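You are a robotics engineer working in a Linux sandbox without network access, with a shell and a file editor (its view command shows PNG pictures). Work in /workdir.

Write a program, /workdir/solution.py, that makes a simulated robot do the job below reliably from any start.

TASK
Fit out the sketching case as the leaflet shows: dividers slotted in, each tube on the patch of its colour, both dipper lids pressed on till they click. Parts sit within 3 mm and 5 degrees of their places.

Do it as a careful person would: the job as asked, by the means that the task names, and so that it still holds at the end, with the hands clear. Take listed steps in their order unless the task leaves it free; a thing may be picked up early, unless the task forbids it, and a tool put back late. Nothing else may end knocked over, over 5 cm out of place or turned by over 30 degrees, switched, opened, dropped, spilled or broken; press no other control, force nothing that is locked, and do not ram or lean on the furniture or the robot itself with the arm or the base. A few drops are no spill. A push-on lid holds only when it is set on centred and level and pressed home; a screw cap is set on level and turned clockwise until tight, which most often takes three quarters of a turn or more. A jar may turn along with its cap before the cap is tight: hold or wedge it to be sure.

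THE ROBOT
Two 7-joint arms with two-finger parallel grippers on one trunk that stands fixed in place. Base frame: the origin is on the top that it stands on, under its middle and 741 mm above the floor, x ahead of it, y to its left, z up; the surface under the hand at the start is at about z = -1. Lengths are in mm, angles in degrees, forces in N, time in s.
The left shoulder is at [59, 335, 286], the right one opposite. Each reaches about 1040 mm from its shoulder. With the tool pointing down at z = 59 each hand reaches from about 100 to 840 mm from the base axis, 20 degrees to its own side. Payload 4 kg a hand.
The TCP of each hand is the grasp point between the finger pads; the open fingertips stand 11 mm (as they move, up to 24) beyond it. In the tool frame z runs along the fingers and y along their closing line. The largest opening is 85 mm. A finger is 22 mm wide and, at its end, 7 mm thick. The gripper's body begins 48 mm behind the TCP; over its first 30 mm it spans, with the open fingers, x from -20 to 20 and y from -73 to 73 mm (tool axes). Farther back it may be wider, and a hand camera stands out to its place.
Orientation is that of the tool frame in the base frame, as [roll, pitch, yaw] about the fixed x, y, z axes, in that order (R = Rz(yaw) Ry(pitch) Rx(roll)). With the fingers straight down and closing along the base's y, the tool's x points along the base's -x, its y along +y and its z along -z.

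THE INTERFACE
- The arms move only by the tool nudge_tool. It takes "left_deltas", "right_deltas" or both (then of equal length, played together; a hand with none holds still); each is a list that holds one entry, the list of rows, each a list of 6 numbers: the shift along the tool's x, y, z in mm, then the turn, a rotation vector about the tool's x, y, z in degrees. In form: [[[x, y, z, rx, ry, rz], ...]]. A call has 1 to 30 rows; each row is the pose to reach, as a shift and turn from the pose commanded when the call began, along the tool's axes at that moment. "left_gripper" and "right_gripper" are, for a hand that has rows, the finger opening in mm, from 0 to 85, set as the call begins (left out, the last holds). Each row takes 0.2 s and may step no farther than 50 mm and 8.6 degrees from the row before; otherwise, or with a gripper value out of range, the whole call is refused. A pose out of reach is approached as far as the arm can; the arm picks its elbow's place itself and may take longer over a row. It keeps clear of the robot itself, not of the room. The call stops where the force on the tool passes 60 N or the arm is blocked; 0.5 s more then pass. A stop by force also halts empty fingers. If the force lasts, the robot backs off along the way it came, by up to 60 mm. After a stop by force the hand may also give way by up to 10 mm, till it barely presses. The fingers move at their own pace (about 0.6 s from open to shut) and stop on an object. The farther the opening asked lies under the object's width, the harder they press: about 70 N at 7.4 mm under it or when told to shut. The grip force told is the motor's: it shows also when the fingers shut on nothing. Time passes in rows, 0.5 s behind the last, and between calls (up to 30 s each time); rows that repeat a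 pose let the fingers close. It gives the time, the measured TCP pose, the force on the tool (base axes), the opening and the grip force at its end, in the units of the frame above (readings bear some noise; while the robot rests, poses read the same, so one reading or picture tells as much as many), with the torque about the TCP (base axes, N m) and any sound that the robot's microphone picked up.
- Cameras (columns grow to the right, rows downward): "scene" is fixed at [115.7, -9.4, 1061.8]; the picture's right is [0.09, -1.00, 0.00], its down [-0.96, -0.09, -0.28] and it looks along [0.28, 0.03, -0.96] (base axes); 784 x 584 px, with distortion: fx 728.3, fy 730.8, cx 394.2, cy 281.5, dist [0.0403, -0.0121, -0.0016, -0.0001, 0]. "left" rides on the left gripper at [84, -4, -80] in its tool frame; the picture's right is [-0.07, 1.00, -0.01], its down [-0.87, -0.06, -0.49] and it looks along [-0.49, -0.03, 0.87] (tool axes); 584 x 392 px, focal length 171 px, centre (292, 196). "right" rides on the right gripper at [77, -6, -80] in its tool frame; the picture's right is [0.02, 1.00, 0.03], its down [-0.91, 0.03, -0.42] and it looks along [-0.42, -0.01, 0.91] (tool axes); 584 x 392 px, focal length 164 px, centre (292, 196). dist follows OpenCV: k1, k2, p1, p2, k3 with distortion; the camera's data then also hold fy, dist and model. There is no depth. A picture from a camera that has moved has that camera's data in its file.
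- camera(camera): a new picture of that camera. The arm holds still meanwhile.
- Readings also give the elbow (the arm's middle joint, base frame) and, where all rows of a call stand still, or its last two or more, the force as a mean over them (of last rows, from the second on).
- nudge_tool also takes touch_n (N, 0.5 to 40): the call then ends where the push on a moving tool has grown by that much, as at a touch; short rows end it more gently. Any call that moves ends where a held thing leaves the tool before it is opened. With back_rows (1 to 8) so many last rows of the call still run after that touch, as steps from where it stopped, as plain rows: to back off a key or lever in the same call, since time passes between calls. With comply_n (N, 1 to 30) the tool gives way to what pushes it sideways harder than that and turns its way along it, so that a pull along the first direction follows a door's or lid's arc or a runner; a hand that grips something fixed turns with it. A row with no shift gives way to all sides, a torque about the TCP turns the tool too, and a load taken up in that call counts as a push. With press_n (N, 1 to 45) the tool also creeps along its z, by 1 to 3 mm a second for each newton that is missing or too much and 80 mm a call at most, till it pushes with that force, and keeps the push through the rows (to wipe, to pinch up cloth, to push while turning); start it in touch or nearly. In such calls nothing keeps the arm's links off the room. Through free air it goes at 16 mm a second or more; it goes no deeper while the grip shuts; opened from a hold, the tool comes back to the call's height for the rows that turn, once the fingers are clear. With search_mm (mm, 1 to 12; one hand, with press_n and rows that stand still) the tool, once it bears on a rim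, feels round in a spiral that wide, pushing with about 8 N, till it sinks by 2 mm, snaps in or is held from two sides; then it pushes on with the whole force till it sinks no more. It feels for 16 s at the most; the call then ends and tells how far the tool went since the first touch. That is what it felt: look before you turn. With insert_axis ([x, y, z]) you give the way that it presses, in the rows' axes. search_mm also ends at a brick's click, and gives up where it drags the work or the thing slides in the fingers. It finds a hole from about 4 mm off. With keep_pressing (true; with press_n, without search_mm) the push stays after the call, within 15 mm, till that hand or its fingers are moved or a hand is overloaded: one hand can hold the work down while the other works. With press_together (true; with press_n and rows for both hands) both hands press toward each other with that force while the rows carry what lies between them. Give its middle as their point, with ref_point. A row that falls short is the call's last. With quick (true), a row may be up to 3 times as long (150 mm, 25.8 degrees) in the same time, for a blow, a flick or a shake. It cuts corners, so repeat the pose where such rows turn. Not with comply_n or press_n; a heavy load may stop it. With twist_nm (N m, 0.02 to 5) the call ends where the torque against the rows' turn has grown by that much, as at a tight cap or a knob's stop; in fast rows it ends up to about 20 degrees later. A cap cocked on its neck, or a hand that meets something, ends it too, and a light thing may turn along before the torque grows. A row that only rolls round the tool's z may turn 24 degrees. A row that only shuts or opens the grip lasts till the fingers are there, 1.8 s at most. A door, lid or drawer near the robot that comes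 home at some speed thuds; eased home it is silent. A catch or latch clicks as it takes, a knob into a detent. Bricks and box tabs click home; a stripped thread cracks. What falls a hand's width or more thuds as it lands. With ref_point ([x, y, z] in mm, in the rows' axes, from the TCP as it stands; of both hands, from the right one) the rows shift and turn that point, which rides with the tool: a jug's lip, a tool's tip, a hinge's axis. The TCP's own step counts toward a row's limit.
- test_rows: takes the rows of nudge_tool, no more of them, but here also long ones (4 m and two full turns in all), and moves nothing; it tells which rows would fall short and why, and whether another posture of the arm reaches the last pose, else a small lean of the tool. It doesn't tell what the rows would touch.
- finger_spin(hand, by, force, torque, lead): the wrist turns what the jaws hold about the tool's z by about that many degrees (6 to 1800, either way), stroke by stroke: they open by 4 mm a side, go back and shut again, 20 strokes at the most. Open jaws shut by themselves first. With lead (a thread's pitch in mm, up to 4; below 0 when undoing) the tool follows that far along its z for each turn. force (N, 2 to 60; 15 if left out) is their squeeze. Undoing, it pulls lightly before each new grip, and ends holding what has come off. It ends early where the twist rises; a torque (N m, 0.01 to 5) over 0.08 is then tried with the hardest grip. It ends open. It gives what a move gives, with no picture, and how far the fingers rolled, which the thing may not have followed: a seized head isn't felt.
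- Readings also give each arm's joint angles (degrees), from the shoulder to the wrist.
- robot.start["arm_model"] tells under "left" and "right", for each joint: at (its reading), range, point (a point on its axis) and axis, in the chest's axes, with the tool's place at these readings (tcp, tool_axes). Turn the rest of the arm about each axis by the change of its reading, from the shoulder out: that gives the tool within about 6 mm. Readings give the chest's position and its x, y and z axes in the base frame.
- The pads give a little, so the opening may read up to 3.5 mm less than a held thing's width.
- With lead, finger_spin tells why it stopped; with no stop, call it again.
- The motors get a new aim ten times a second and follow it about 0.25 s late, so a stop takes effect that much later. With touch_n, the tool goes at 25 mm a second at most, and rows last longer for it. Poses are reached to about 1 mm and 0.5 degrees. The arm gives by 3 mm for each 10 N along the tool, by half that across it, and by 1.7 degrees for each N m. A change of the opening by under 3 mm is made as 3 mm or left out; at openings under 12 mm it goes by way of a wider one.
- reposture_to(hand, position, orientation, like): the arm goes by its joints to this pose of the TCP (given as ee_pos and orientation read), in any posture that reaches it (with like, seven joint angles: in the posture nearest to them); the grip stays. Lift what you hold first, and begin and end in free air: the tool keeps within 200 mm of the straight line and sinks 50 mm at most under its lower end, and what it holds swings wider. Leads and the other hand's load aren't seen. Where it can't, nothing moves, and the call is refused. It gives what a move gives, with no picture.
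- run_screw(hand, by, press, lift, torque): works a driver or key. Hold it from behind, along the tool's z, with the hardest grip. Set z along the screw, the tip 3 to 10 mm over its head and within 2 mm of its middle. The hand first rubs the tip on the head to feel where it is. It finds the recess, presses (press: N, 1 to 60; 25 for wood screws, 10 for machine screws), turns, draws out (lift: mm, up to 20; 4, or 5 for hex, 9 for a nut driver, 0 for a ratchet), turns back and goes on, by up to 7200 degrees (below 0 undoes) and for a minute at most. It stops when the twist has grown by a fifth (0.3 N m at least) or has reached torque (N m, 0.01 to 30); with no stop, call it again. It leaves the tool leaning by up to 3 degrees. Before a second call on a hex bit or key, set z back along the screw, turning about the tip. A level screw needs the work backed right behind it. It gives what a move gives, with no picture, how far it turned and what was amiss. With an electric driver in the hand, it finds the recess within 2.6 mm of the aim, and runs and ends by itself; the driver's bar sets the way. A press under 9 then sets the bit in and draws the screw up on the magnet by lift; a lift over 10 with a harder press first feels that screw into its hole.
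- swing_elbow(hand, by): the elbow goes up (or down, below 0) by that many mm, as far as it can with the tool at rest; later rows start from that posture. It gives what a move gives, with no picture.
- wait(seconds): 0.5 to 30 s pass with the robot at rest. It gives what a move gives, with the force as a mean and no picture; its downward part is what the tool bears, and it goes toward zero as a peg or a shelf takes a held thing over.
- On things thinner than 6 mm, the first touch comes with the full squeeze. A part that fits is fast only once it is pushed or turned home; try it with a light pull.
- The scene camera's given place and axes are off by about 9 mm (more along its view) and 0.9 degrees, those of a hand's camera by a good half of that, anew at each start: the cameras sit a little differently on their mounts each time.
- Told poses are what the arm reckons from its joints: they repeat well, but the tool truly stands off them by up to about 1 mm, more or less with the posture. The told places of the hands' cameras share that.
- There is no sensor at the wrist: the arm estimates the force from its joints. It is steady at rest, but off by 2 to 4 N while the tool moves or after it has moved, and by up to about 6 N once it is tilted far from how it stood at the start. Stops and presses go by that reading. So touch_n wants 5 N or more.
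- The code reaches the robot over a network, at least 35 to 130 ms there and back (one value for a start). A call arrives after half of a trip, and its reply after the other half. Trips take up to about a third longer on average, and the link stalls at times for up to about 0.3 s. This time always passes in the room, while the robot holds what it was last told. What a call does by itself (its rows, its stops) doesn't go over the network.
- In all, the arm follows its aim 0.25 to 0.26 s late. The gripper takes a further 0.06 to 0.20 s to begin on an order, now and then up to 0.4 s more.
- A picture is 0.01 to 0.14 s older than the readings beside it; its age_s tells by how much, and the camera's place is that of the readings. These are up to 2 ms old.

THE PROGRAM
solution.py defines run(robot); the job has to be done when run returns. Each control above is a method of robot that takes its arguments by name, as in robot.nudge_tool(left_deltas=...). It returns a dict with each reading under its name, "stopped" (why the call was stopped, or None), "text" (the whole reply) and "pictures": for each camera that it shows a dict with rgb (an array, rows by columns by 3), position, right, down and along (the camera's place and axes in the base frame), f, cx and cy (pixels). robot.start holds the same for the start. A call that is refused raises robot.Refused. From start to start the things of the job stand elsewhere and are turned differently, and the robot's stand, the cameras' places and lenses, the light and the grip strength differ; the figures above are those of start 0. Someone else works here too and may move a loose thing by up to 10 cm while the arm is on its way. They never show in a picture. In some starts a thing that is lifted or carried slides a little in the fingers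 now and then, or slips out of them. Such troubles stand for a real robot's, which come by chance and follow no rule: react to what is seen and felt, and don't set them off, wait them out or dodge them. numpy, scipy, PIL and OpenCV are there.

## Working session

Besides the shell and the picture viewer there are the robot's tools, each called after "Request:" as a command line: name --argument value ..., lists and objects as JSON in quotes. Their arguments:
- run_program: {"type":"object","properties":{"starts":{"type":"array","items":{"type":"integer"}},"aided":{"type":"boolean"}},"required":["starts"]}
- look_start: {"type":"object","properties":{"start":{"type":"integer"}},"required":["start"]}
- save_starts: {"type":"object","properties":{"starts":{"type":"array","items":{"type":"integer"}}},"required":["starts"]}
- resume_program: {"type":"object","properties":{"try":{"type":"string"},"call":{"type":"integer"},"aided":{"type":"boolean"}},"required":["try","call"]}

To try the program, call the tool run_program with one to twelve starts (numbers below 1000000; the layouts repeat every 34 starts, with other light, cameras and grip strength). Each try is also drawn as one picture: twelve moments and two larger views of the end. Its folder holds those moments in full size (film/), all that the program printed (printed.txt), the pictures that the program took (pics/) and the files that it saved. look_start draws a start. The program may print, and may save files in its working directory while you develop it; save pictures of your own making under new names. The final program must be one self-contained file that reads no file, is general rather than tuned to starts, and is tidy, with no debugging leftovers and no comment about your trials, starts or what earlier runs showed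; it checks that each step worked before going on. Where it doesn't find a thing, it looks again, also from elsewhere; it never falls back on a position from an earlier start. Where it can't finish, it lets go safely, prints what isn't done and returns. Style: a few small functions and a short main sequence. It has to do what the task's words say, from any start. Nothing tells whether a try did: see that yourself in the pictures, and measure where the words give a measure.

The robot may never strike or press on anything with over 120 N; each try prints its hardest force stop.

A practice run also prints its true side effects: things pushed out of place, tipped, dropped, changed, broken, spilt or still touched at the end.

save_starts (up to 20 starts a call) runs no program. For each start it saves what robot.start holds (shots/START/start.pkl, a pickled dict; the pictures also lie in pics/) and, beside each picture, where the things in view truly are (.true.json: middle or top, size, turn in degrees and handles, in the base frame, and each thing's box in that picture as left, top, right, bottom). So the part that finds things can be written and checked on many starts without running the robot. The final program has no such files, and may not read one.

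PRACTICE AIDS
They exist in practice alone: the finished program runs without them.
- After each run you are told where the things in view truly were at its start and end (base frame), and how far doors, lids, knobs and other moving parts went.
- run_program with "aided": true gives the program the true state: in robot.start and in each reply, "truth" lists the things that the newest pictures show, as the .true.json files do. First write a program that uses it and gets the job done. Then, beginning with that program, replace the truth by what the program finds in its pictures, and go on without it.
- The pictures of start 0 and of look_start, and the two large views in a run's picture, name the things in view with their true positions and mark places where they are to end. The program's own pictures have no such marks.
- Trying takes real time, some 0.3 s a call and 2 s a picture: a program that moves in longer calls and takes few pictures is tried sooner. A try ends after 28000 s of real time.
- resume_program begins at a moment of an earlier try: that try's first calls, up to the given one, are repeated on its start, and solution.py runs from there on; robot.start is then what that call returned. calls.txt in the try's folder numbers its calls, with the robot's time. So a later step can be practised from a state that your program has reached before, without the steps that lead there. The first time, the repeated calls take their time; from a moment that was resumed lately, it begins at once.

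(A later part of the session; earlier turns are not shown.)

```bash
cd /workdir && cat src/e_arm.py src/g_planning.py
```

```text
# ---------------------------------------------------------------- the arms

WRIST = np.array([[0, 0, -310, 52], [0, 0, -255, 46], [0, 0, -205, 46], [0, 0, -160, 46], [0, 0, -110, 40],
                  [45, 0, -185, 45], [92, -4, -92, 26]], float)  # balls round the wrist and camera: x, y, z, radius
LINK_RADII = 62, 61, 60, 59, 60, 68, 56, 52, 50, 49, 52  # from the shoulder to the wrist
MAST = np.array([[0, 0, 10, 55], [30, 0, 70, 60], *([20 - z / 4, 0, z, 45] for z in range(130, 900, 50))])
JOINT_STIFFNESS, TOOL_GIVE = 1.28e6, .3  # N mm per radian, mm per N
FINGER = Shape([('black', [(x, y, z) for x in (-half, half) for y, z in outline]) for half, outline in (
    (11, [(0, 0), (7, 0), (7, -37), (0, -37)]), (7, [(7.1, -.5), (11.5, -4), (13.5, -8), (14, -30)]),
    (15, [(14.1, -30), (33, -42), (7, -42)]))])


def pointing_down(azimuth, lean=0.):
    """The tool's attitude with its camera on the side of that azimuth, leaning toward the camera."""
    return turn(z=azimuth) @ turn(y=-lean) @ turn(x=180)


def finger_points(opening, finger=FINGER.points):
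    """Points on the outside of the fingers and their links, in the tool's frame."""
    knuckle = box([-15, 15], [61.5 + .14 * opening], [-63, -72])
    points = np.r_[finger + [0, opening / 2, fingertip(opening)], knuckle]
    return np.r_[points, points * [1, -1, 1]]


def gap(balls, others):
    return (norm(balls[:, None, :3] - others[:, :3]) - balls[:, None, 3] - others[:, 3]).min()


def clearance(thing, balls):
    return (thing.distance(balls[:, :3]) - balls[:, 3]).min()


class Arm:
    """One arm: its readings, its model, and moves that keep clear of the room and of the other arm."""

    def __init__(self, robot, name):
        self.robot, self.name, self.side, self.lens = robot, name, 1 if name == 'left' else -1, Lens()
        self.model = {key: np.array(value, float) for key, value in robot.start['arm_model'][name].items()}
        self.chest = np.array(robot.start['chest position'])
        self.shoulder = self.chest + self.model['point'][0]
        self.column = np.array([[*self.shoulder[:2], z, 50] for z in range(0, 300, 35)])
        self.room = self.clutter = self.partner = self.held = None
        self.clicked = False
        self.read(robot.start)

    def read(self, reply):
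        def own(key):
            return np.array(reply[f'{self.name}_{key}'], float)
        self.pose = shift(*own('ee_pos'))
        self.pose[:3, :3] = Rotation.from_euler('xyz', own('orientation'), degrees=True).as_matrix()
        self.joints, self.force, self.torque = own('joint angles'), own('contact_force'), own('ft_torque')
        self.opening, self.squeeze = float(own('width')), float(own('finger_force'))
        self.stopped = reply['stopped']
        self.clicked |= 'snap' in reply.get('heard', '')
        trace(self, reply)  #D

    def hand(self):
        return Thing(gripper(round(self.opening)), self.pose)

    def view_from(self, reply):
        return View(reply['pictures'][self.name], self.lens, self.hand())

    def picture(self):
        reply = self.robot.camera(camera=self.name)
        view = self.view_from(reply); record(self, view, reply); return view  #D
        return self.view_from(reply)

    def chain(self, joints):
        """The tool's pose, and a point on each joint's axis with its direction."""
        pose, points, axes = shift(*self.chest), [], []
        for point, axis, angle in zip(self.model['point'], self.model['axis'], joints - self.model['at']):
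            points.append(moved(pose, point))
            axes.append(pose[:3, :3] @ axis)
            pose = pose @ about(point, axis * angle)
        tool = shift(*self.model['tcp'])
        tool[:3, :3] = self.model['tool_axes'].T
        return pose @ tool, np.array(points), np.array(axes)

    def solve(self, pose, joints):
        """Joint angles near the given ones that reach the pose well inside their ranges, or None."""
        mobility = np.array([1, 1, .2, 1, .7, 1, 1])
        for _ in range(20):
            tool, points, axes = self.chain(joints)
            error = np.r_[pose[:3, 3] - tool[:3, 3], 300 * np.radians(rotvec(pose @ inverse(tool)))]
            if norm(error) < .5:
                joints = wrap(joints)
                low, high = self.model['range'].T
                return joints if (joints > low + [4, 4, 4, 16, 4, 4, 4]).all() and (joints < high - 4).all() else None
            jacobian = np.r_[np.cross(axes, tool[:3, 3] - points).T, 300 * axes.T] * mobility
            step = jacobian.T @ np.linalg.solve(jacobian @ jacobian.T + 50 * np.eye(6), error)
            joints = joints + np.degrees(mobility * step) * min(1, .5 / abs(step).max())
        return None

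    def balls(self, joints, opening=None):
        """Balls that cover the arm's links, and balls that cover the hand and what it holds."""
        tool, points, _ = self.chain(joints)
        links = np.c_[np.r_[np.linspace(points[1], points[3], 8)[2:-1], np.linspace(points[3], points[5], 6)], LINK_RADII]
        fine = finger_points(opening or self.opening, FINGER.corners)
        if self.held:
            fine = np.r_[fine, moved(self.held.pose, self.held.shape.corners)]
        return links, np.c_[moved(tool, np.r_[WRIST[:, :3], fine]), np.r_[WRIST[:, 3], np.zeros(len(fine))]]

    def clearances(self, joints, opening=None):
        """The free space round the links and round the hand."""
        robot = np.vstack([*self.partner.balls(self.partner.joints), self.partner.column, MAST])
        links, hand = self.balls(joints, opening)
        return (min(clearance(self.room, links), gap(links, robot) - 12),
                min(clearance(self.room, hand), gap(hand, np.r_[robot, self.column]) - 12,
                    clearance(self.clutter, hand[:len(WRIST)]) + 15))

    def postures(self, pose, margin, opening=None):
        """Joint angles that reach the pose with that much free space round the hand, the best first."""
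        azimuth = heading(moved(pose, WRIST[0, :3]) - self.shoulder)
        upright = turn(*swing(pose[:3, 2], -UP)) @ pose
        roll, cramped = self.side * wrap(azimuth - heading(upright[:, 0])), []
        for twist in (0, 15, -20, 35, -40, 55):
            joints = self.solve(pose, np.array([-self.side * azimuth - .8 * twist, 35, twist, 100, 0, 45, roll]))
            if joints is not None:
                links, hand = self.clearances(joints, opening)
                if hand < margin:
                    return
                if links > 28:
                    yield joints
                elif links > 5:
                    cramped.append((-links, joints))
        yield from (joints for _, joints in cheapest(cramped))

    def posture(self, pose, margin=15, opening=None):
        return next(self.postures(pose, margin, opening), None)

    def is_near(self, point):
        """Whether the arm has reach to spare for working straight down on a point."""
        return norm((point - self.shoulder)[:2]) < 640

    def reaches(self, pose):
        """Whether the arm can come straight down to a pose."""
        return all(self.posture(shift(z=rise) @ pose) is not None for rise in (0, 55))

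    def way_is_free(self, *stops):
        def free_space(joints):
            return np.r_[self.clearances(joints), clearance(self.clutter, self.balls(joints)[1])]
        needed = np.minimum(np.minimum(free_space(stops[0]), free_space(stops[-1])) - 2, [25, 15, 5])
        return all((free_space(joints) > needed).all() for a, b in zip(stops, stops[1:])
                   for joints in np.linspace(a, b, int(abs(b - a).max() / 6) + 3))

    def raised(self, joints):
        higher = self.solve(shift(z=90) @ self.chain(joints)[0], joints)
        return joints if higher is None else higher

    def routes(self, goal):
        """Ways to a posture: the direct one, from above, by places over the middle of the work, by random detours."""
        yield [goal]
        up, over = self.raised(self.joints), self.raised(goal)
        yield from ([(up + over) / 2, goal], [up, over, goal])
        for place in ((0, 60, 170), (-60, -120, 170), (-60, 0, 260), (-60, 120, 380), (0, -150, 380)):
            point = moved(self.room.pose, place)
            hub = self.posture(shift(*point) @ pointing_down(heading(point - self.shoulder)))
            if hub is not None:
                first, last = np.r_[hub[:6], self.joints[6]], np.r_[hub[:6], goal[6]]
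                yield from ([(first + last) / 2, goal], [first, last, goal], [up, first, last, over, goal])
        chance, (low, high) = np.random.default_rng(0), self.model['range'].T
        for spread in np.linspace(3, 25, 80):
            stop = self.joints + chance.uniform(0, 1, 7) * (goal - self.joints) + chance.normal(0, spread, 7)
            yield [np.clip(stop, low + 8, high - 8), goal]

    def visit(self, pose, margin=15):
        """Go through free air to a pose; tells whether there was a way."""
        for joints in itertools.islice(self.postures(pose, margin), 3):
            if abs(joints - self.joints).max() < 12 and self.way_is_free(self.joints, joints):
                self.move(pose)
                return True
            free = (route for route in self.routes(joints) if self.way_is_free(self.joints, *route))
            for route in itertools.islice(free, 3):
                if all(self.reposture(pose if stop is joints else self.chain(stop)[0], stop) for stop in route):
                    return True
        return False

    def travel(self, pose, margin=15):
        if not self.visit(pose, margin):
            raise Trouble('the arm has no free way there')

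    def reposture(self, pose, joints):
        """Go by the joints to a pose; tells whether the robot agreed to."""
        angles = Rotation.from_matrix(pose[:3, :3]).as_euler('xyz', degrees=True)
        try:
            self.read(self.robot.reposture_to(hand=self.name, position=pose[:3, 3].tolist(),
                                              orientation=angles.tolist(), like=joints.tolist()))
        except self.robot.Refused:
            log('refused', joints.round(), moved(inverse(self.room.pose), pose[:3, 3]).round(), np.round(self.clearances(joints)), str(__import__('sys').exc_info()[1])[:200])  #D
            return False
        if self.stopped:
            raise Trouble(self.stopped)
        return True

    def play(self, rows, **options):
        self.read(self.robot.nudge_tool(**{self.name + '_deltas': [np.array(rows).tolist()]}, **options))

    def feel(self, *poses, speed=200., **options):
        """Go straight through the poses, as far as the tool gets."""
        rows = []
        for start, goal in zip((self.pose, *poses), poses):
            step = difference(start, goal)
            count = min(int(max(norm(step[:3]) / (.2 * speed), norm(step[3:]) / 8)) + 1, 29 // len(poses))
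            rows += [difference(self.pose, nudged(start, step * (k + 1) / count)) for k in range(count)]
        self.play(rows + rows[-1:], **options)
        if not self.held and 'left the tool' in (self.stopped or ''):  # the fingers had only borne on something
            self.feel(poses[-1], speed=speed, **options)

    def move(self, *poses, **options):
        """Go straight through the poses, to the end."""
        self.feel(*poses, **options)
        if self.stopped or norm(difference(self.pose, poses[-1])[:3]) > 15:
            raise Trouble(self.stopped or 'the arm fell short')

    def bear(self, force):
        """Push down by about that much more, aiming so that the arm's give doesn't shove the tool sideways."""
        tool, points, axes = self.chain(self.joints)
        levers = np.cross(axes, tool[:3, 3] - points)
        self.feel(shift(*-force * (levers[:, 2] @ levers / JOINT_STIFFNESS + TOOL_GIVE * UP)) @ self.pose, speed=15)

    def grip(self, opening):
        self.play(np.zeros((1, 6)), **{self.name + '_gripper': float(np.clip(opening, 0, 85))})

    def look(self, target, distance, azimuth, lean=0., spread=(0, 30, -30, 60, -60, 100, -100, 140, -140)):
        """A picture of a point from about that side, as a list that is empty if no such pose is in reach."""
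        for extra in spread:
            pose = shift(*target) @ pointing_down(azimuth + extra, lean) @ shift(.17 * distance - 80, 0, 80 - distance)
            if self.visit(pose, 20):
                return [self.picture()]
        return []


# ---------------------------------------------------------------- choosing a grasp

HOVER, LET_GO = 55, 3  # height from which a part is looked at; least opening beyond its width to let it go
REGRASP = 38  # the cost of setting a part aside to take it anew, where each mm that it has to drop costs 1
Plan = collections.namedtuple('Plan', 'cost grasp tool opening')


def tilt(tool):
    return np.degrees(np.arctan2(norm(tool[:2, 2]), -tool[2, 2]))


def effort(start, tool):
    """A cost for turning the tool to a pose, which favours an upright one."""
    return tilt(tool) / 4 + norm(difference(start, tool)[3:]) / 90


def finger_room(things, tool, *openings):
    points = moved(tool, np.vstack([finger_points(opening) for opening in openings]))
    return min([thing.distance(points).min() for thing in things], default=99)


def above(bench, tool, hold, height):
    """The tool's pose raised until the part that it holds is that high over the case's floor."""
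    return shift(z=bench.case.position[2] + height - moved(tool @ hold.pose, hold.shape.corners)[:, 2].min()) @ tool


def carrying_height(hold):
    """High enough to clear the case, even if the part has turned between the pads."""
    return 42 + .5 * hold.shape.half[0]


def hover_pose(bench, tool):
    hover = tool @ shift(z=-HOVER)
    return shift(z=max(0, bench.board[2, 3] + 75 - hover[2, 3])) @ hover


def headroom(bench, tool, opening):
    """How far above a pose the fingers have to stay, not to meet the case or what is in it."""
    points = moved(tool, finger_points(opening))
    points = points[points[:, 2] < points[:, 2].min() + 25]
    things = bench.ground, *bench.around(points.mean(0), 45)
    return 40 * (1 - min(thing.free_share(points + 40 * UP, points, .7).min() for thing in things))


def release_pose(bench, target, hold):
    """The lowest tool pose from which to let a part go onto its target.

    A tube stands on its tail, its other end raised as far as the fingers need it to be.
    """
    goal, opening = bench.case.pose @ target, hold.width + LET_GO
    tool = goal @ inverse(hold.pose)
    if hold.shape.family == 'tube':
        tail, things = moved(goal, [-hold.shape.half[0], 0, 0]), bench.around(tool[:3, 3], 60)
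        tools = (about(tail, -pitch * bench.case.pose[:3, 1]) @ tool for pitch in np.arange(0, 19, .5))
        tool = next((pose for pose in tools if finger_room(things, pose, opening) > 1), tool)
    return shift(z=headroom(bench, tool, opening)) @ tool


def drop(bench, target, tool, hold):
    """How far a part would fall to its target from a tool pose; infinite if that is too far for it."""
    height = moved(tool @ hold.pose - bench.case.pose @ target, hold.shape.corners)[:, 2].min()
    return height if height < (5 if hold.shape.family == 'tube' else 24) else np.inf


def way_in(bench, arm, seat, hold, start):
    """The cost and the best of the part's equal poses in a seat that the arm can reach with this hold, or None."""
    options = []
    for roll, symmetry in itertools.product({seat.kind.heel, -seat.kind.heel}, seat.kind.symmetries):
        target = seat.pose @ turn(x=roll) @ symmetry
        if tilt(target @ inverse(hold.pose)) < 32:
            tool = release_pose(bench, target, hold)
            options.append((drop(bench, target, tool, hold) + effort(start, tool), target, tool))
    for cost, target, tool in cheapest(options):
        if cost < REGRASP and arm.reaches(tool):
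            return cost, target
    return REGRASP, None


def alike(a, b):
    """Whether the fingertips of two tool poses close on about the same spots."""
    return abs(a[:, 1] @ b[:, 1]) > .9 and norm((a - b) @ [0, 0, 22, 1]) < 12


def plan_grasp(bench, arm, part, seat, bound=150):
    """The best way for an arm to take a part for its seat, or None if all cost more than the bound."""
    kind, things = part.shape, bench.around(part.position, 120, part)
    firm = [thing for thing in things if thing not in bench.loose]

    def crowding(tool, width, spare):
        room, floor, wall = (finger_room(near, tool, width, width + spare) for near in (things, [bench.ground], [arm.room]))
        if floor < -3 or room < -1 and finger_room(firm, tool, width, width + spare) < -1:
            return np.inf
        return (16 - spare) / 2 + 2 * max(0, 4 - room) ** 2 + 60 * ramp(floor, 1.5, -1) ** 2 + 4 * max(0, 5 - wall)
    options, best = [], None
    for symmetry, grasp in itertools.product(kind.symmetries, kind.grasps):
        tool = part.pose @ symmetry @ grasp.tool
        if tool[2, 2] < -.66:
            roll = abs(wrap(heading(tool[:, 0]) - heading(tool[:3, 3] - arm.shoulder)))
            failures = sum(alike(tool, failed) for failed in bench.failed_grasps)
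            options.append((grasp.cost + tilt(tool) / 8 + roll / 90 + 25 * failures, grasp, tool))
    for least, grasp, tool in cheapest(options):
        if least > bound - 3:
            break
        cost, spare = min((least + crowding(tool, grasp.hold.width, spare), spare) for spare in (16, 11, 6))
        opening = grasp.hold.width + grasp.spare + spare
        if cost < bound and all(arm.posture(pose, 3, opening) is not None for pose in (tool, hover_pose(bench, tool))):
            cost += way_in(bench, arm, seat, grasp.hold, tool)[0]
            if cost < bound:
                best, bound = Plan(cost, grasp, tool, opening), cost
    return best


def waypoints(bench, arm, seat):
    """Places by which a small part is carried, so as not to pass over cells that are still empty."""
    (x, y), start = seat.pose[:2, 3], moved(inverse(bench.case.pose), arm.pose[:3, 3])
    if seat.kind.half[0] > 60 or bench.over_case(arm.pose[:3, 3]):
        return []
    places = [(-165, -185), (-165, y)][int(start[0] < -130 or start[1] > 0):] if seat.base else [(x, -185)]
    return [moved(bench.case.pose, [*place, 0]) for place in places]


def spare_place(bench, arm):
    """A tool pose that sets the held part on a free place near the case, as nearly at rest as it can, or None."""
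    hold, things, spots = arm.held, bench.around(bench.board[:3, 3], 999), []
    footprint = box(np.linspace(-1, 1, 15) * hold.shape.half[0], np.linspace(-1, 1, 4) * (hold.shape.half[1] + 12), [0])
    places = np.r_[box(range(-120, 121, 20), range(-330, -170, 20), [BOARD]), box([-235], range(-150, 151, 50), [TABLE])]
    for place, yaw in itertools.product(bench.scale * places, range(0, 360, 45)):
        spot = bench.board @ shift(*place) @ turn(z=yaw) @ hold.shape.rest
        room = min(thing.distance(moved(spot, footprint)).min() for thing in things)
        if room > 5 and (place[0] > -200 or yaw % 180 == 90):
            shared = all(each.is_near(spot[:3, 3]) for each in bench.arms)
            spots.append((abs(place[0]) / 40 - min(room, 30) - 12 * shared, spot, place[2]))
    for most, (_, spot, level) in itertools.product((45, 30, 15, 0), cheapest(spots)[:30]):
        tool = min((spot @ symmetry @ inverse(hold.pose) for symmetry in hold.shape.symmetries),
                   key=lambda pose: effort(arm.pose, pose))
        tool = about(spot[:3, 3], unit(swing(tool[:3, 2], -UP)) * max(0, tilt(tool) - most)) @ tool
        tool = above(bench, tool, hold, level)
        rise = headroom(bench, tool, hold.width + LET_GO)
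        if rise < 12 and arm.reaches(shift(z=rise) @ tool):
            return shift(z=rise) @ tool
    return None


def hands_gap(relative, opening, other_opening):
    """The space between a hand and another one at that pose in its frame."""
    def one_way(pose, own, other):
        fingers = np.c_[finger_points(own), np.zeros(len(finger_points(own)))]
        return clearance(Thing(gripper(round(other)), pose), np.r_[WRIST, fingers])
    return min(one_way(relative, opening, other_opening), one_way(inverse(relative), other_opening, opening),
               gap(WRIST, np.c_[moved(relative, WRIST[:, :3]), WRIST[:, 3]]))


def takeovers(bench, giver, seat):
    """Grasps with which the other hand could take the held part and set it in, and its pose in the giver's frame."""
    hold, options = giver.held, []
    for symmetry, grasp in itertools.product(seat.kind.symmetries, seat.kind.usual_grasps):
        relative = hold.pose @ symmetry @ grasp.tool
        if relative[2, 2] < .3 and grasp.cost < 12 and not grasp.spare:
            room = min(hands_gap(relative, hold.width + extra, grasp.hold.width + 16 - extra) for extra in (0, 16))
            options += [(grasp.cost - min(room, 15), grasp, relative)] * int(room > 4)
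    for _, grasp, relative in cheapest(options)[:12]:
        if way_in(bench, giver.partner, seat, grasp.hold, giver.pose)[1] is not None:
            yield grasp, relative


def meeting_poses(bench, giver, relative):
    """Poses of the giver's tool in which the two hands lean toward each other, each from its own side."""
    options = []
    for lean, spin, skew in itertools.product(range(0, 91, 15), range(0, 360, 30), (0, 30, -30)):
        taking = turn(z=skew) @ turn(x=lean * giver.side) @ pointing_down(spin)
        giving = taking @ inverse(relative)
        giving[:3, 3] = 0
        options.append((max(lean, tilt(giving)) + 40 * giving[1, 2] * giver.side + abs(skew) / 6, giving))
    places = [(-40, 0), (-40, -220)][::-1 if giver.held.shape.round else 1]
    for place, height, (_, giving) in itertools.product(places, (100, 150), cheapest(options)[:24]):
        yield shift(*moved(bench.board, [*place, height])) @ giving


def plan_hand_over(bench, giver, seat):
    """The taker's grasp, its pose in the giver's frame, and the giver's pose."""
    taker, joints = giver.partner, giver.joints
    try:
        giver.joints = giver.posture(bench.parking(giver))
        for grasp, relative in list(takeovers(bench, giver, seat)):
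            for pose in meeting_poses(bench, giver, relative):
                giver.joints = giver.posture(pose)
                if giver.joints is not None:
                    hovering = taker.posture(pose @ relative @ shift(z=-HOVER), 4, grasp.hold.width + 16)
                    if hovering is not None and taker.solve(pose @ relative, hovering) is not None:
                        return grasp, relative, pose
    finally:
        giver.joints = joints
    raise Trouble('the other hand cannot take it over')
```

```bash
cd /workdir && cat src/f_bench.py src/i_job.py
```

```text
# ---------------------------------------------------------------- the bench

CLUTTER = Shape([(None, box([-900, 900], [-900, 900], [-100, 42]))])
OPEN_VIEWS = [(160, -60, 90), (190, -200, 90), (190, -330, 90), (60, -330, 90), (60, -200, 90), (-70, -200, 90),
              (-70, -330, 90), (-190, -310, 90), (-200, -180, 90), (-190, -50, 90)]  # x, y, the camera's side
RACK_VIEWS = [(-190, 50, 90), (160, 70, 90), (30, 210, 90), (70, 200, -90), (30, 310, -90), (-130, 280, -90), (-110, 170, -90)]
SEEN_WELL, SURE = .3, .55  # supports


def furniture(scale):
    """What the arms keep out of, round the middle of the board: the wall at its nearest, the leaflet, the cabinet."""
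    return Shape([(None, box([-2000, 2000], [max(410, 385 * scale + 28.5), 900], [-900, 2000])),
                  (None, np.r_[box([195, 440], [-265, 265], [TABLE]), box([328, 410], [-265, 265], [262])]),
                  (None, box([120, 900], [-1200, -475], [-900, 170]))])


def spot_case(view):
    """A score and a rough pose for the case, from its coloured patches in one picture."""
    patches, plans, found = Shape(PATCHES[:4]), Plans([view], shift(450, 0, 12), (400, 400)), []
    for yaw in (*range(-24, 25, 3), *range(156, 205, 3)):
        score = correlate(plans.at(0, PAINTS[:4])[2:], templates(patches, PAINTS[:4], turn(z=yaw))[2:])
        peak = np.unravel_index(score.argmax(), score.shape)
        found.append((score[peak], plans.frame @ shift(*plans.points[peak]) @ turn(z=yaw)))
    return max(found, key=lambda entry: entry[0])


def balance_colours(views, case, scale):
    """Set a camera's white balance by the white patch."""
    white = moved(case.pose, scale * box(np.linspace(15, 85, 8), [-95, -100, -105], [0]))
    seen = np.median([view.shows(white[None])[0] for view in views], (0, 1))
    views[0].lens.balance *= np.float32([185, 180, 170] / seen)


class Bench:
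    """The arms, the case and the parts, as far as they are known."""

    def __init__(self, robot):
        self.arms = left, right = Arm(robot, 'left'), Arm(robot, 'right')
        left.partner, right.partner = right, left
        score, pose = max((spot_case(arm.view_from(robot.start)) for arm in self.arms), key=lambda entry: entry[0])
        log('spot', score, pose[:3, 3], heading(pose[:, 0]))  #D
        self.scale, self.case = 1., Thing(None, pose)
        self.set_board(pose)
        self.rack_arm, self.open_arm = (left, right) if pose[0, 0] > 0 else (right, left)
        self.seats, self.loose, self.lost, self.failed_grasps, self.overviews = [], [], {}, [], []

    def set_board(self, pose):
        self.board = shift(*pose[:3, 3]) @ turn(z=heading(pose[:, 0]))
        self.ground, self.stands = (Thing(Shape(solids, self.scale), self.board) for solids in (GROUND, stands()))
        for arm in self.arms:
            arm.room, arm.clutter = Thing(furniture(self.scale), self.board), Thing(CLUTTER, self.board)

    def rise(self, arm):
        """Lift a hand straight up, clear of all that lies on the table."""
        lift = self.board[2, 3] + 85 - arm.pose[2, 3]
        if lift > 3:
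            arm.move(shift(z=lift / 4) @ arm.pose, shift(z=lift) @ arm.pose, speed=100)

    def parking(self, arm):
        """A pose up and aside, out of the other arm's way, from which the hand's camera overlooks the table."""
        place = moved(self.board, [0, 315 if arm is self.rack_arm else -500, 340])
        return shift(*place) @ pointing_down(heading(self.board[0, 0] * self.board[:, 0]))

    def park(self, arm):
        if norm(difference(arm.pose, self.parking(arm))) > 10:
            arm.travel(self.parking(arm))

    def park_both(self):
        for arm in sorted(self.arms, key=lambda arm: arm.pose[2, 3]):
            self.park(arm)

    def calibrate(self, arm):
        """Look at the empty case from all sides, to learn its place and size and how the camera sits."""
        target = moved(self.case.pose, [35, 15, 0])
        azimuth, views = heading(target - arm.shoulder), []
        for distance, side, lean in ((260, 130, 10), (170, 90, 25), (170, 20, -10), (200, -60, 25), (170, -100, 0),
                                     (190, -150, 20)):
            views += arm.look(target, distance, azimuth - arm.side * side, lean)
        case, scale = calibrate(PATCHES[:4], self.scale, self.case.pose, views, (20, 14, 10, 6, 4),
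                                [30, 30, 15, .01, .01, 5, 4, 4, 6, .5, .5, .5, .002])
        case, scale = calibrate(PATCHES[:4], scale, case.pose, views, (4, 3, 2),
                                [30, 30, 15, .1, .1, 5, 8, 8, 12, 1, 1, 1, .1])
        balance_colours(views, case, scale)
        self.case, self.scale = calibrate(empty_case(), scale, case.pose, views, (3, 2, 2, 1.5, 1.5),
                                          [30, 30, 15, .1, .1, 5, 8, 8, 12, 1, 1, 1, .1])
        log('cal', arm.name, len(views), self.case.position, rotvec(self.case.pose), '%.4f' % self.scale, difference(np.eye(4), arm.lens.mount), arm.lens.balance)  #D
        return views

    def overview(self):
        """Keep pictures of the whole table from both parked hands, to tell later where a part has gone."""
        self.park_both()
        self.overviews.append([arm.picture() for arm in self.arms])

    def take_stock(self):
        """Learn where the case and all the parts are."""
        views = []
        for arm in (self.open_arm, self.rack_arm):
            self.park(arm.partner)
            views += self.calibrate(arm)
            self.set_board(self.case.pose)
            views += self.survey(arm)
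        self.seats, plans = leaflet(self.scale), Plans(views, self.board, (320, 450))
        for kind in sorted(dict.fromkeys(seat.kind for seat in self.seats), key=lambda k: k.name in ('white tube', 'dipper')):
            self.search(kind, plans)

    def survey(self, arm, turned=0):
        self.park(arm.partner)
        return [view for x, y, azimuth in (RACK_VIEWS if arm is self.rack_arm else OPEN_VIEWS)
                for view in arm.look(moved(self.board, [x, y, 0]), 195, heading(self.board[:, 0]) + azimuth + turned)]

    def placed(self):
        return [Thing(seat.kind, self.case.pose @ seat.found) for seat in self.seats if seat.found is not None]

    def around(self, point, reach=100, but=None):
        """The known things near a point."""
        return [thing for thing in (self.case, self.stands, *self.loose, *self.placed())
                if thing is not but and thing.distance(point[None])[0] < reach]

    def over_case(self, point):
        return (abs(moved(inverse(self.case.pose), point)[:2]) < self.case.shape.corners.max(0)[:2]).all()

    def ground_under(self, point):
        return Thing(self.ground.shape, shift(z=-BOARD * self.scale) @ self.board) if self.over_case(point) else self.ground

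    def arms_for(self, point):
        """The arms, the one on the point's side first."""
        return (self.rack_arm, self.open_arm)[::1 if moved(inverse(self.board), point)[1] > 40 else -1]

    def missing(self, kind):
        return (sum(seat.kind is kind and seat.found is None for seat in self.seats)
                - sum(part.shape is kind for part in self.loose))

    def note(self, part, fallen=False):
        """Count on where a loose part has just been seen."""
        part.fallen, part.last_seen = fallen, max(0, len(self.overviews) - 1)
        self.loose.append(part)

    def lose(self, part):
        """Count no more on where a loose part lay."""
        self.loose.remove(part)
        self.lost[part.shape] = part

    def doubt(self, part):
        """Have a part looked for anew; if it seemed to have fallen there, as before."""
        (self.loose.remove if part.fallen else self.lose)(part)

    def search(self, kind, plans, needed=SEEN_WELL):
        """Add the missing parts of a kind that lie about in the plans to the known ones."""
        def vacant(pose):
            point = pose[:3, 3]
            return not (self.over_case(point) or self.around(point, 6) or self.open_arm.room.distance(point[None]) < -5)
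        poses, found = itertools.islice(sightings(kind, plans, stances(kind, self.scale)), 40), []
        for pose in itertools.islice(filter(vacant, poses), self.missing(kind) + 2):
            views = nearest_views(plans.views, pose[:3, 3])
            if len(views) > 1:
                found.append(identify(kind, pose, views, self.around(pose[:3, 3]), self.ground))
        for part in sorted(found, key=lambda thing: -thing.support):
            if part.support > needed and self.missing(kind) and vacant(part.pose):
                self.note(part)
            log('found' if part in self.loose else '  not', told(part, self.board))  #D

    def examine(self, kind, pose):
        """Look at a place from all round, for a part that may lie there anyhow."""
        point, views = pose[:3, 3], []
        for arm in self.arms_for(point):
            if len(views) < 3:
                self.park(arm.partner)
                arm.grip(85)
                views += [view for spot in box([-55, 55], [-60, 60], [0])[[0, 1, 3, 2]]
                          for view in arm.look(point + spot, 180, heading(point - arm.shoulder) - 60 * arm.side)]
        if not views:
            return Thing(kind, pose)
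        others = self.around(point, 100 + kind.half[0])
        part = best_of(identify(kind, start @ turn(y=flip), views, others, self.ground_under(point))
                       for start in tumbled(kind, pose, views, others) for flip in (0, 180))
        log('examined', moved(inverse(self.board), point), [v.number for v in views], told(part, self.board), true_miss(part))  #D
        return part

    def track_down(self, old):
        """The best sight of a lost part, at its old place or where the table changed while it left that."""
        kind, overviews, part = old.shape, self.overviews[old.last_seen:], Thing(old.shape, None)
        steps = [Changes(*pair, self.board, (380, 450)) for pair in zip(overviews, overviews[1:])]
        step = max(steps, key=lambda step: step.amount(old))
        log('changes', np.array([step.amount(old) for step in steps]).round())  #D
        poses = itertools.islice(sightings(kind, step, fallen_stances(kind)), 3)
        poses = sorted(poses, key=lambda pose: norm((pose - old.pose)[:2, 3]) < 10)
        for pose in [old.pose, *poses] if old.set_aside or step.amount(old) < 40 else [*poses, old.pose]:
            seen = self.examine(kind, pose)
            log('amount', step.amount(seen))  #D
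            if seen.support > SURE:
                return seen
            if norm(seen.position - old.position) < 20 or step.amount(seen) > 50:
                part = best_of([part, seen])
        return part

    def look_for(self, kind):
        """Find a missing part: where the table has changed, then all over it from new sides."""
        part = self.track_down(self.lost[kind]) if kind in self.lost else Thing(kind, None)
        if part.support < .43:
            turned = 50 * len(self.overviews) % 150 - 50
            views = [view for arm in self.arms for view in self.survey(arm, turned)]
            self.search(kind, Plans(views, self.board, (350, 450)), max(part.support, SEEN_WELL))
        if part.support > SEEN_WELL and self.missing(kind):
            self.note(part, fallen=True)

    def follow_case(self, views, others=()):
        """See where the case stands now."""
        def case_near(pose, reaches):
            return fit(self.case.shape, pose, views, [5, 5, 1, .05, .05, 2], reaches, [*self.placed(), *others])
        case = case_near(self.case.pose, (6, 4, 2, 1.5))
        log('case', difference(self.case.pose, case.pose), 'support', case.support)  #D
        if case.support < .4:
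            spotted = nudged(self.case.pose, difference(self.case.pose, spot_case(views[0])[1]) * [1, 1, 0, 0, 0, 1])
            starts = [pose @ shift(*step) for pose in (self.case.pose, spotted) for step in box([-12, 0, 12], [-12, 0, 12], [0])]
            elsewhere = best_of(case_near(start, (12, 8, 5, 3, 2, 1.5)) for start in starts)
            log('case elsewhere', difference(self.case.pose, elsewhere.pose), 'support', elsewhere.support)  #D
            case = elsewhere if elsewhere.support > 1.3 * case.support else case
        if case.support < .2:
            raise Trouble('the case is not where it was')
        self.case = case


# ---------------------------------------------------------------- checking and correcting

SEEN_IN_SEAT = {'long divider': .42, 'lid': .35}  # more support than the empty seat would give


def locate(bench, seat, views):
    """The part that shows in or near a seat, or None."""
    pose = bench.case.pose @ seat.pose
    others = [thing for thing in bench.around(pose[:3, 3]) if thing.shape is not seat.kind or norm(thing.position - pose[:3, 3]) > 15]
    part = identify(seat.kind, pose, views, others)
    log('SEAT', seat.kind.name, difference(pose, part.pose) * seat.kind.fixable, 'support', part.support, STATE['both'])  #D
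    true_seat(bench, seat)  #D
    return part if part.support > SEEN_IN_SEAT.get(seat.kind.name, .25) else None


def misfit(bench, seat, part):
    """How far a part is from its place, as a share of the 3 mm and 5 degrees that are allowed."""
    misses = [difference(bench.case.pose @ seat.pose, part.pose @ symmetry) for symmetry in seat.kind.symmetries]
    miss = min(misses, key=norm) * seat.kind.fixable
    miss[2] -= np.clip(miss[2], -1, 1.5)  # within what the pictures can tell of heights
    miss[3] -= np.clip(miss[3], -2 * seat.kind.heel, 2 * seat.kind.heel)
    return max(norm(miss[:3]) / 3, norm(miss[3:]) / 5)


def touch_top(bench, arm, part, goal):
    """Set the fingertips on a part that lies in the case, on a spot from where it can be slid to the goal."""
    kind = part.shape
    level = shift(*(part.position - goal[:3, 3])) @ about(goal[:3, 3], rotvec(part.pose @ inverse(goal)) * UP) @ goal
    tools = [level @ kind.pressing @ turn(z=spin) for spin in range(0, 360, 90 if kind.round else 180)]
    tools = [shift(*(goal - level)[:2, 3] * share) @ tool for share in (0, .3, .6, 1) for tool in tools]
    tool = min(tools, key=lambda pose: effort(arm.pose, pose) + 99 * (finger_room([bench.case], pose, kind.straddle) < .7))
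    arm.grip(kind.straddle)
    arm.travel(shift(z=40) @ tool)
    arm.feel(shift(z=4) @ tool, touch_n=5)
    if not arm.stopped:
        arm.feel(shift(z=min(0, goal[2, 3] - level[2, 3]) - 3) @ tool, speed=10, touch_n=5)


def slide_home(bench, arm, seat, part):
    """Bear lightly on a part and slide it to its place."""
    goal = bench.case.pose @ seat.pose
    touch_top(bench, arm, part, goal)
    spin = rotvec(goal @ inverse(part.pose)) * UP * (not seat.kind.round)
    end = shift(*(goal - part.pose)[:2, 3]) @ about(part.position, spin) @ arm.pose
    force = 12 if seat.kind.family == 'divider' else 5
    arm.bear(force)
    for share in (1, .5):
        arm.feel(nudged(arm.pose, share * difference(arm.pose, shift(z=arm.pose[2, 3] - end[2, 3]) @ end)), speed=5)
    arm.bear(-force)
    bench.rise(arm)


def press_lid(bench, arm, lid):
    """Press a lid ever harder until it clicks."""
    touch_top(bench, arm, lid, lid.pose)
    start, pushed = arm.force[2], 0
    while not arm.clicked and arm.force[2] - start < 42 and pushed < 70:
        arm.bear(7)
        pushed += 7
    arm.bear(-pushed)
    bench.rise(arm)


def settle(bench, arm, seat):
    """Look at the part in its seat, press it on if it is a lid, and slide it until it is well within its limits."""
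    seat.found = None
    for allowed in (.55, .55, .7, .7, .9, .9):
        views = [arm.picture()] + side_views(arm, moved(bench.case.pose, seat.pose[:3, 3]), arm.pose)
        bench.follow_case(views, [Thing(seat.kind, bench.case.pose @ seat.pose)])
        part = locate(bench, seat, views)
        if part is None:
            raise Trouble('it is not in its seat')
        off, seat.needs_click = misfit(bench, seat, part), seat.needs_click and not arm.clicked
        if off > (2 if seat.needs_click else 5):
            break
        if seat.needs_click:
            press_lid(bench, arm, part)
        elif off > allowed:
            slide_home(bench, arm, seat, part)
        else:
            seat.found = inverse(bench.case.pose) @ part.pose
            return
    bench.note(part, fallen=True)
    raise Trouble('it does not sit as it should')


def revisit(bench, seat):
    """Go over a seat that has its part in it already, and see that it sits right."""
    part = Thing(seat.kind, bench.case.pose @ seat.pose)
    arm = bench.open_arm if bench.open_arm.is_near(part.position) else bench.rack_arm
    bench.note(part)
    bench.lose(part)
    bench.park(arm.partner)
    arm.grip(60)
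    azimuth = heading(part.position - arm.shoulder) - 60 * arm.side
    arm.travel(shift(*part.position[:2], bench.board[2, 3] + 85) @ pointing_down(azimuth))
    arm.clicked = False
    settle(bench, arm, seat)


def doubtful_seats(bench):
    """Look the whole case over, for parts that are no longer as they were left."""
    arm, doubtful = bench.open_arm, []
    bench.overview()
    arm.grip(85)
    views = [view for spot in moved(bench.case.pose, box([-70, 50], [-110, 0, 110], [0]))
             for view in arm.look(spot, 175, heading(-bench.case.pose[:, 0]))]
    bench.follow_case(views)
    filled = [seat for seat in bench.seats if seat.found is not None and seat.kind.family != 'divider']
    for seat in filled:
        if not any(other.base is seat for other in filled):
            part = locate(bench, seat, nearest_views(views, moved(bench.case.pose, seat.pose[:3, 3]), 4) or views)
            doubtful += [seat] * (part is None or bool(misfit(bench, seat, part) > .8))
    return doubtful


# ---------------------------------------------------------------- the job

MOST_ATTEMPTS = 8


def recover(bench):
    """After a trouble: hands clear, and nothing in them."""
    for arm in 2 * sorted(bench.arms, key=lambda arm: bool(arm.held)):
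        with contextlib.suppress(Trouble):
            if not arm.held and arm.squeeze > 1.5:
                arm.grip(arm.opening + 2 * LET_GO)
            if not arm.held and norm((arm.pose - arm.partner.pose)[:3, 3]) < 100:
                arm.move(arm.pose @ shift(z=-70), speed=60)
            bench.rise(arm)
            if arm.held:
                check_hold(bench, arm, arm.picture())
                bench.park(arm.partner)
                put_aside(bench, arm)


def attempt(step, bench, seat):
    """Try a step for a seat; after a trouble, tell of it and get ready to go on."""
    try:
        step(bench, seat)
    except Trouble as trouble:
        log('TROUBLE', seat.kind.name, trouble); STATE['trouble'] = trouble = str(trouble)[:50]  #D
        print = lambda *a: None  #D
        print(f'{seat.kind.name}: {trouble}')
        recover(bench)
        dump(bench, 'retry')  #D
    except Exception as e: import traceback; log(traceback.format_exc()); __import__('builtins').print('CRASH', repr(e)[:80]); recover(bench)  #D


def put_in(bench, seat):
    """Take a part for a seat, turn it over if need be, set it in and check it."""
    arm = pick(bench, seat)
    lean = min(tilt(seat.pose @ symmetry @ inverse(arm.held.pose)) for symmetry in seat.kind.symmetries)
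    if lean > (60 if seat.kind.round else 32) and seat.kind.family not in ('tube', 'brush'):
        arm = hand_over(bench, arm, seat)
    arm.clicked = False
    place(bench, arm, seat)
    seat.needs_click &= not arm.clicked
    if arm.is_near(moved(bench.case.pose, seat.pose[:3, 3])):
        settle(bench, arm, seat)
    else:
        revisit(bench, seat)


def fill(bench, seat):
    """One attempt at a seat. A part that lies nearly right in it is by turns pushed home and taken out again."""
    seat.attempts += 1
    bench.overview()
    if bench.missing(seat.kind):
        bench.look_for(seat.kind)
        if seat.needs_click and not any(bench.over_case(part.position) for part in bench.loose):
            revisit(bench, seat.base)
    inside = [part for part in bench.loose if part.shape is seat.kind and misfit(bench, seat, part) < 5]
    if inside and (seat.attempts % 2 == 0 or seat.base and not seat.needs_click):
        bench.lose(inside[0])
        revisit(bench, seat)
    else:
        put_in(bench, seat)


def next_seat(bench):
    """The first seat of the leaflet that is empty and worth another attempt, or None."""
    return next((seat for seat in bench.seats if seat.found is None and seat.attempts < MOST_ATTEMPTS
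                 and (seat.base is None or seat.base.found is not None)), None)


def fill_seats(bench):
    while seat := next_seat(bench):
        if not seat.attempts: dump(bench, seat.kind.name)  #D
        STATE['trouble'] = ''  #D
        attempt(fill, bench, seat)
        if 'nowhere' in STATE['trouble']: seat.attempts += 3  #D
        if seat.found is None and seat.attempts >= MOST_ATTEMPTS: raise Trouble('given up')  #D


def run(robot):
    bench = Bench(robot)
    try:
        bench.take_stock()
        fill_seats(bench)
        dump(bench, 'review')  #D
        for seat in doubtful_seats(bench):
            attempt(revisit, bench, seat)
        fill_seats(bench)
        bench.park_both()
        dump(bench, 'end')  #D
    except Trouble as trouble:
        print(f'Cannot go on: {trouble}')
        recover(bench)
    undone = [seat.kind.name for seat in bench.seats or leaflet(1) if seat.found is None]
    print('Not done: ' + ', '.join(undone) if undone else 'The case is fitted out.')
```

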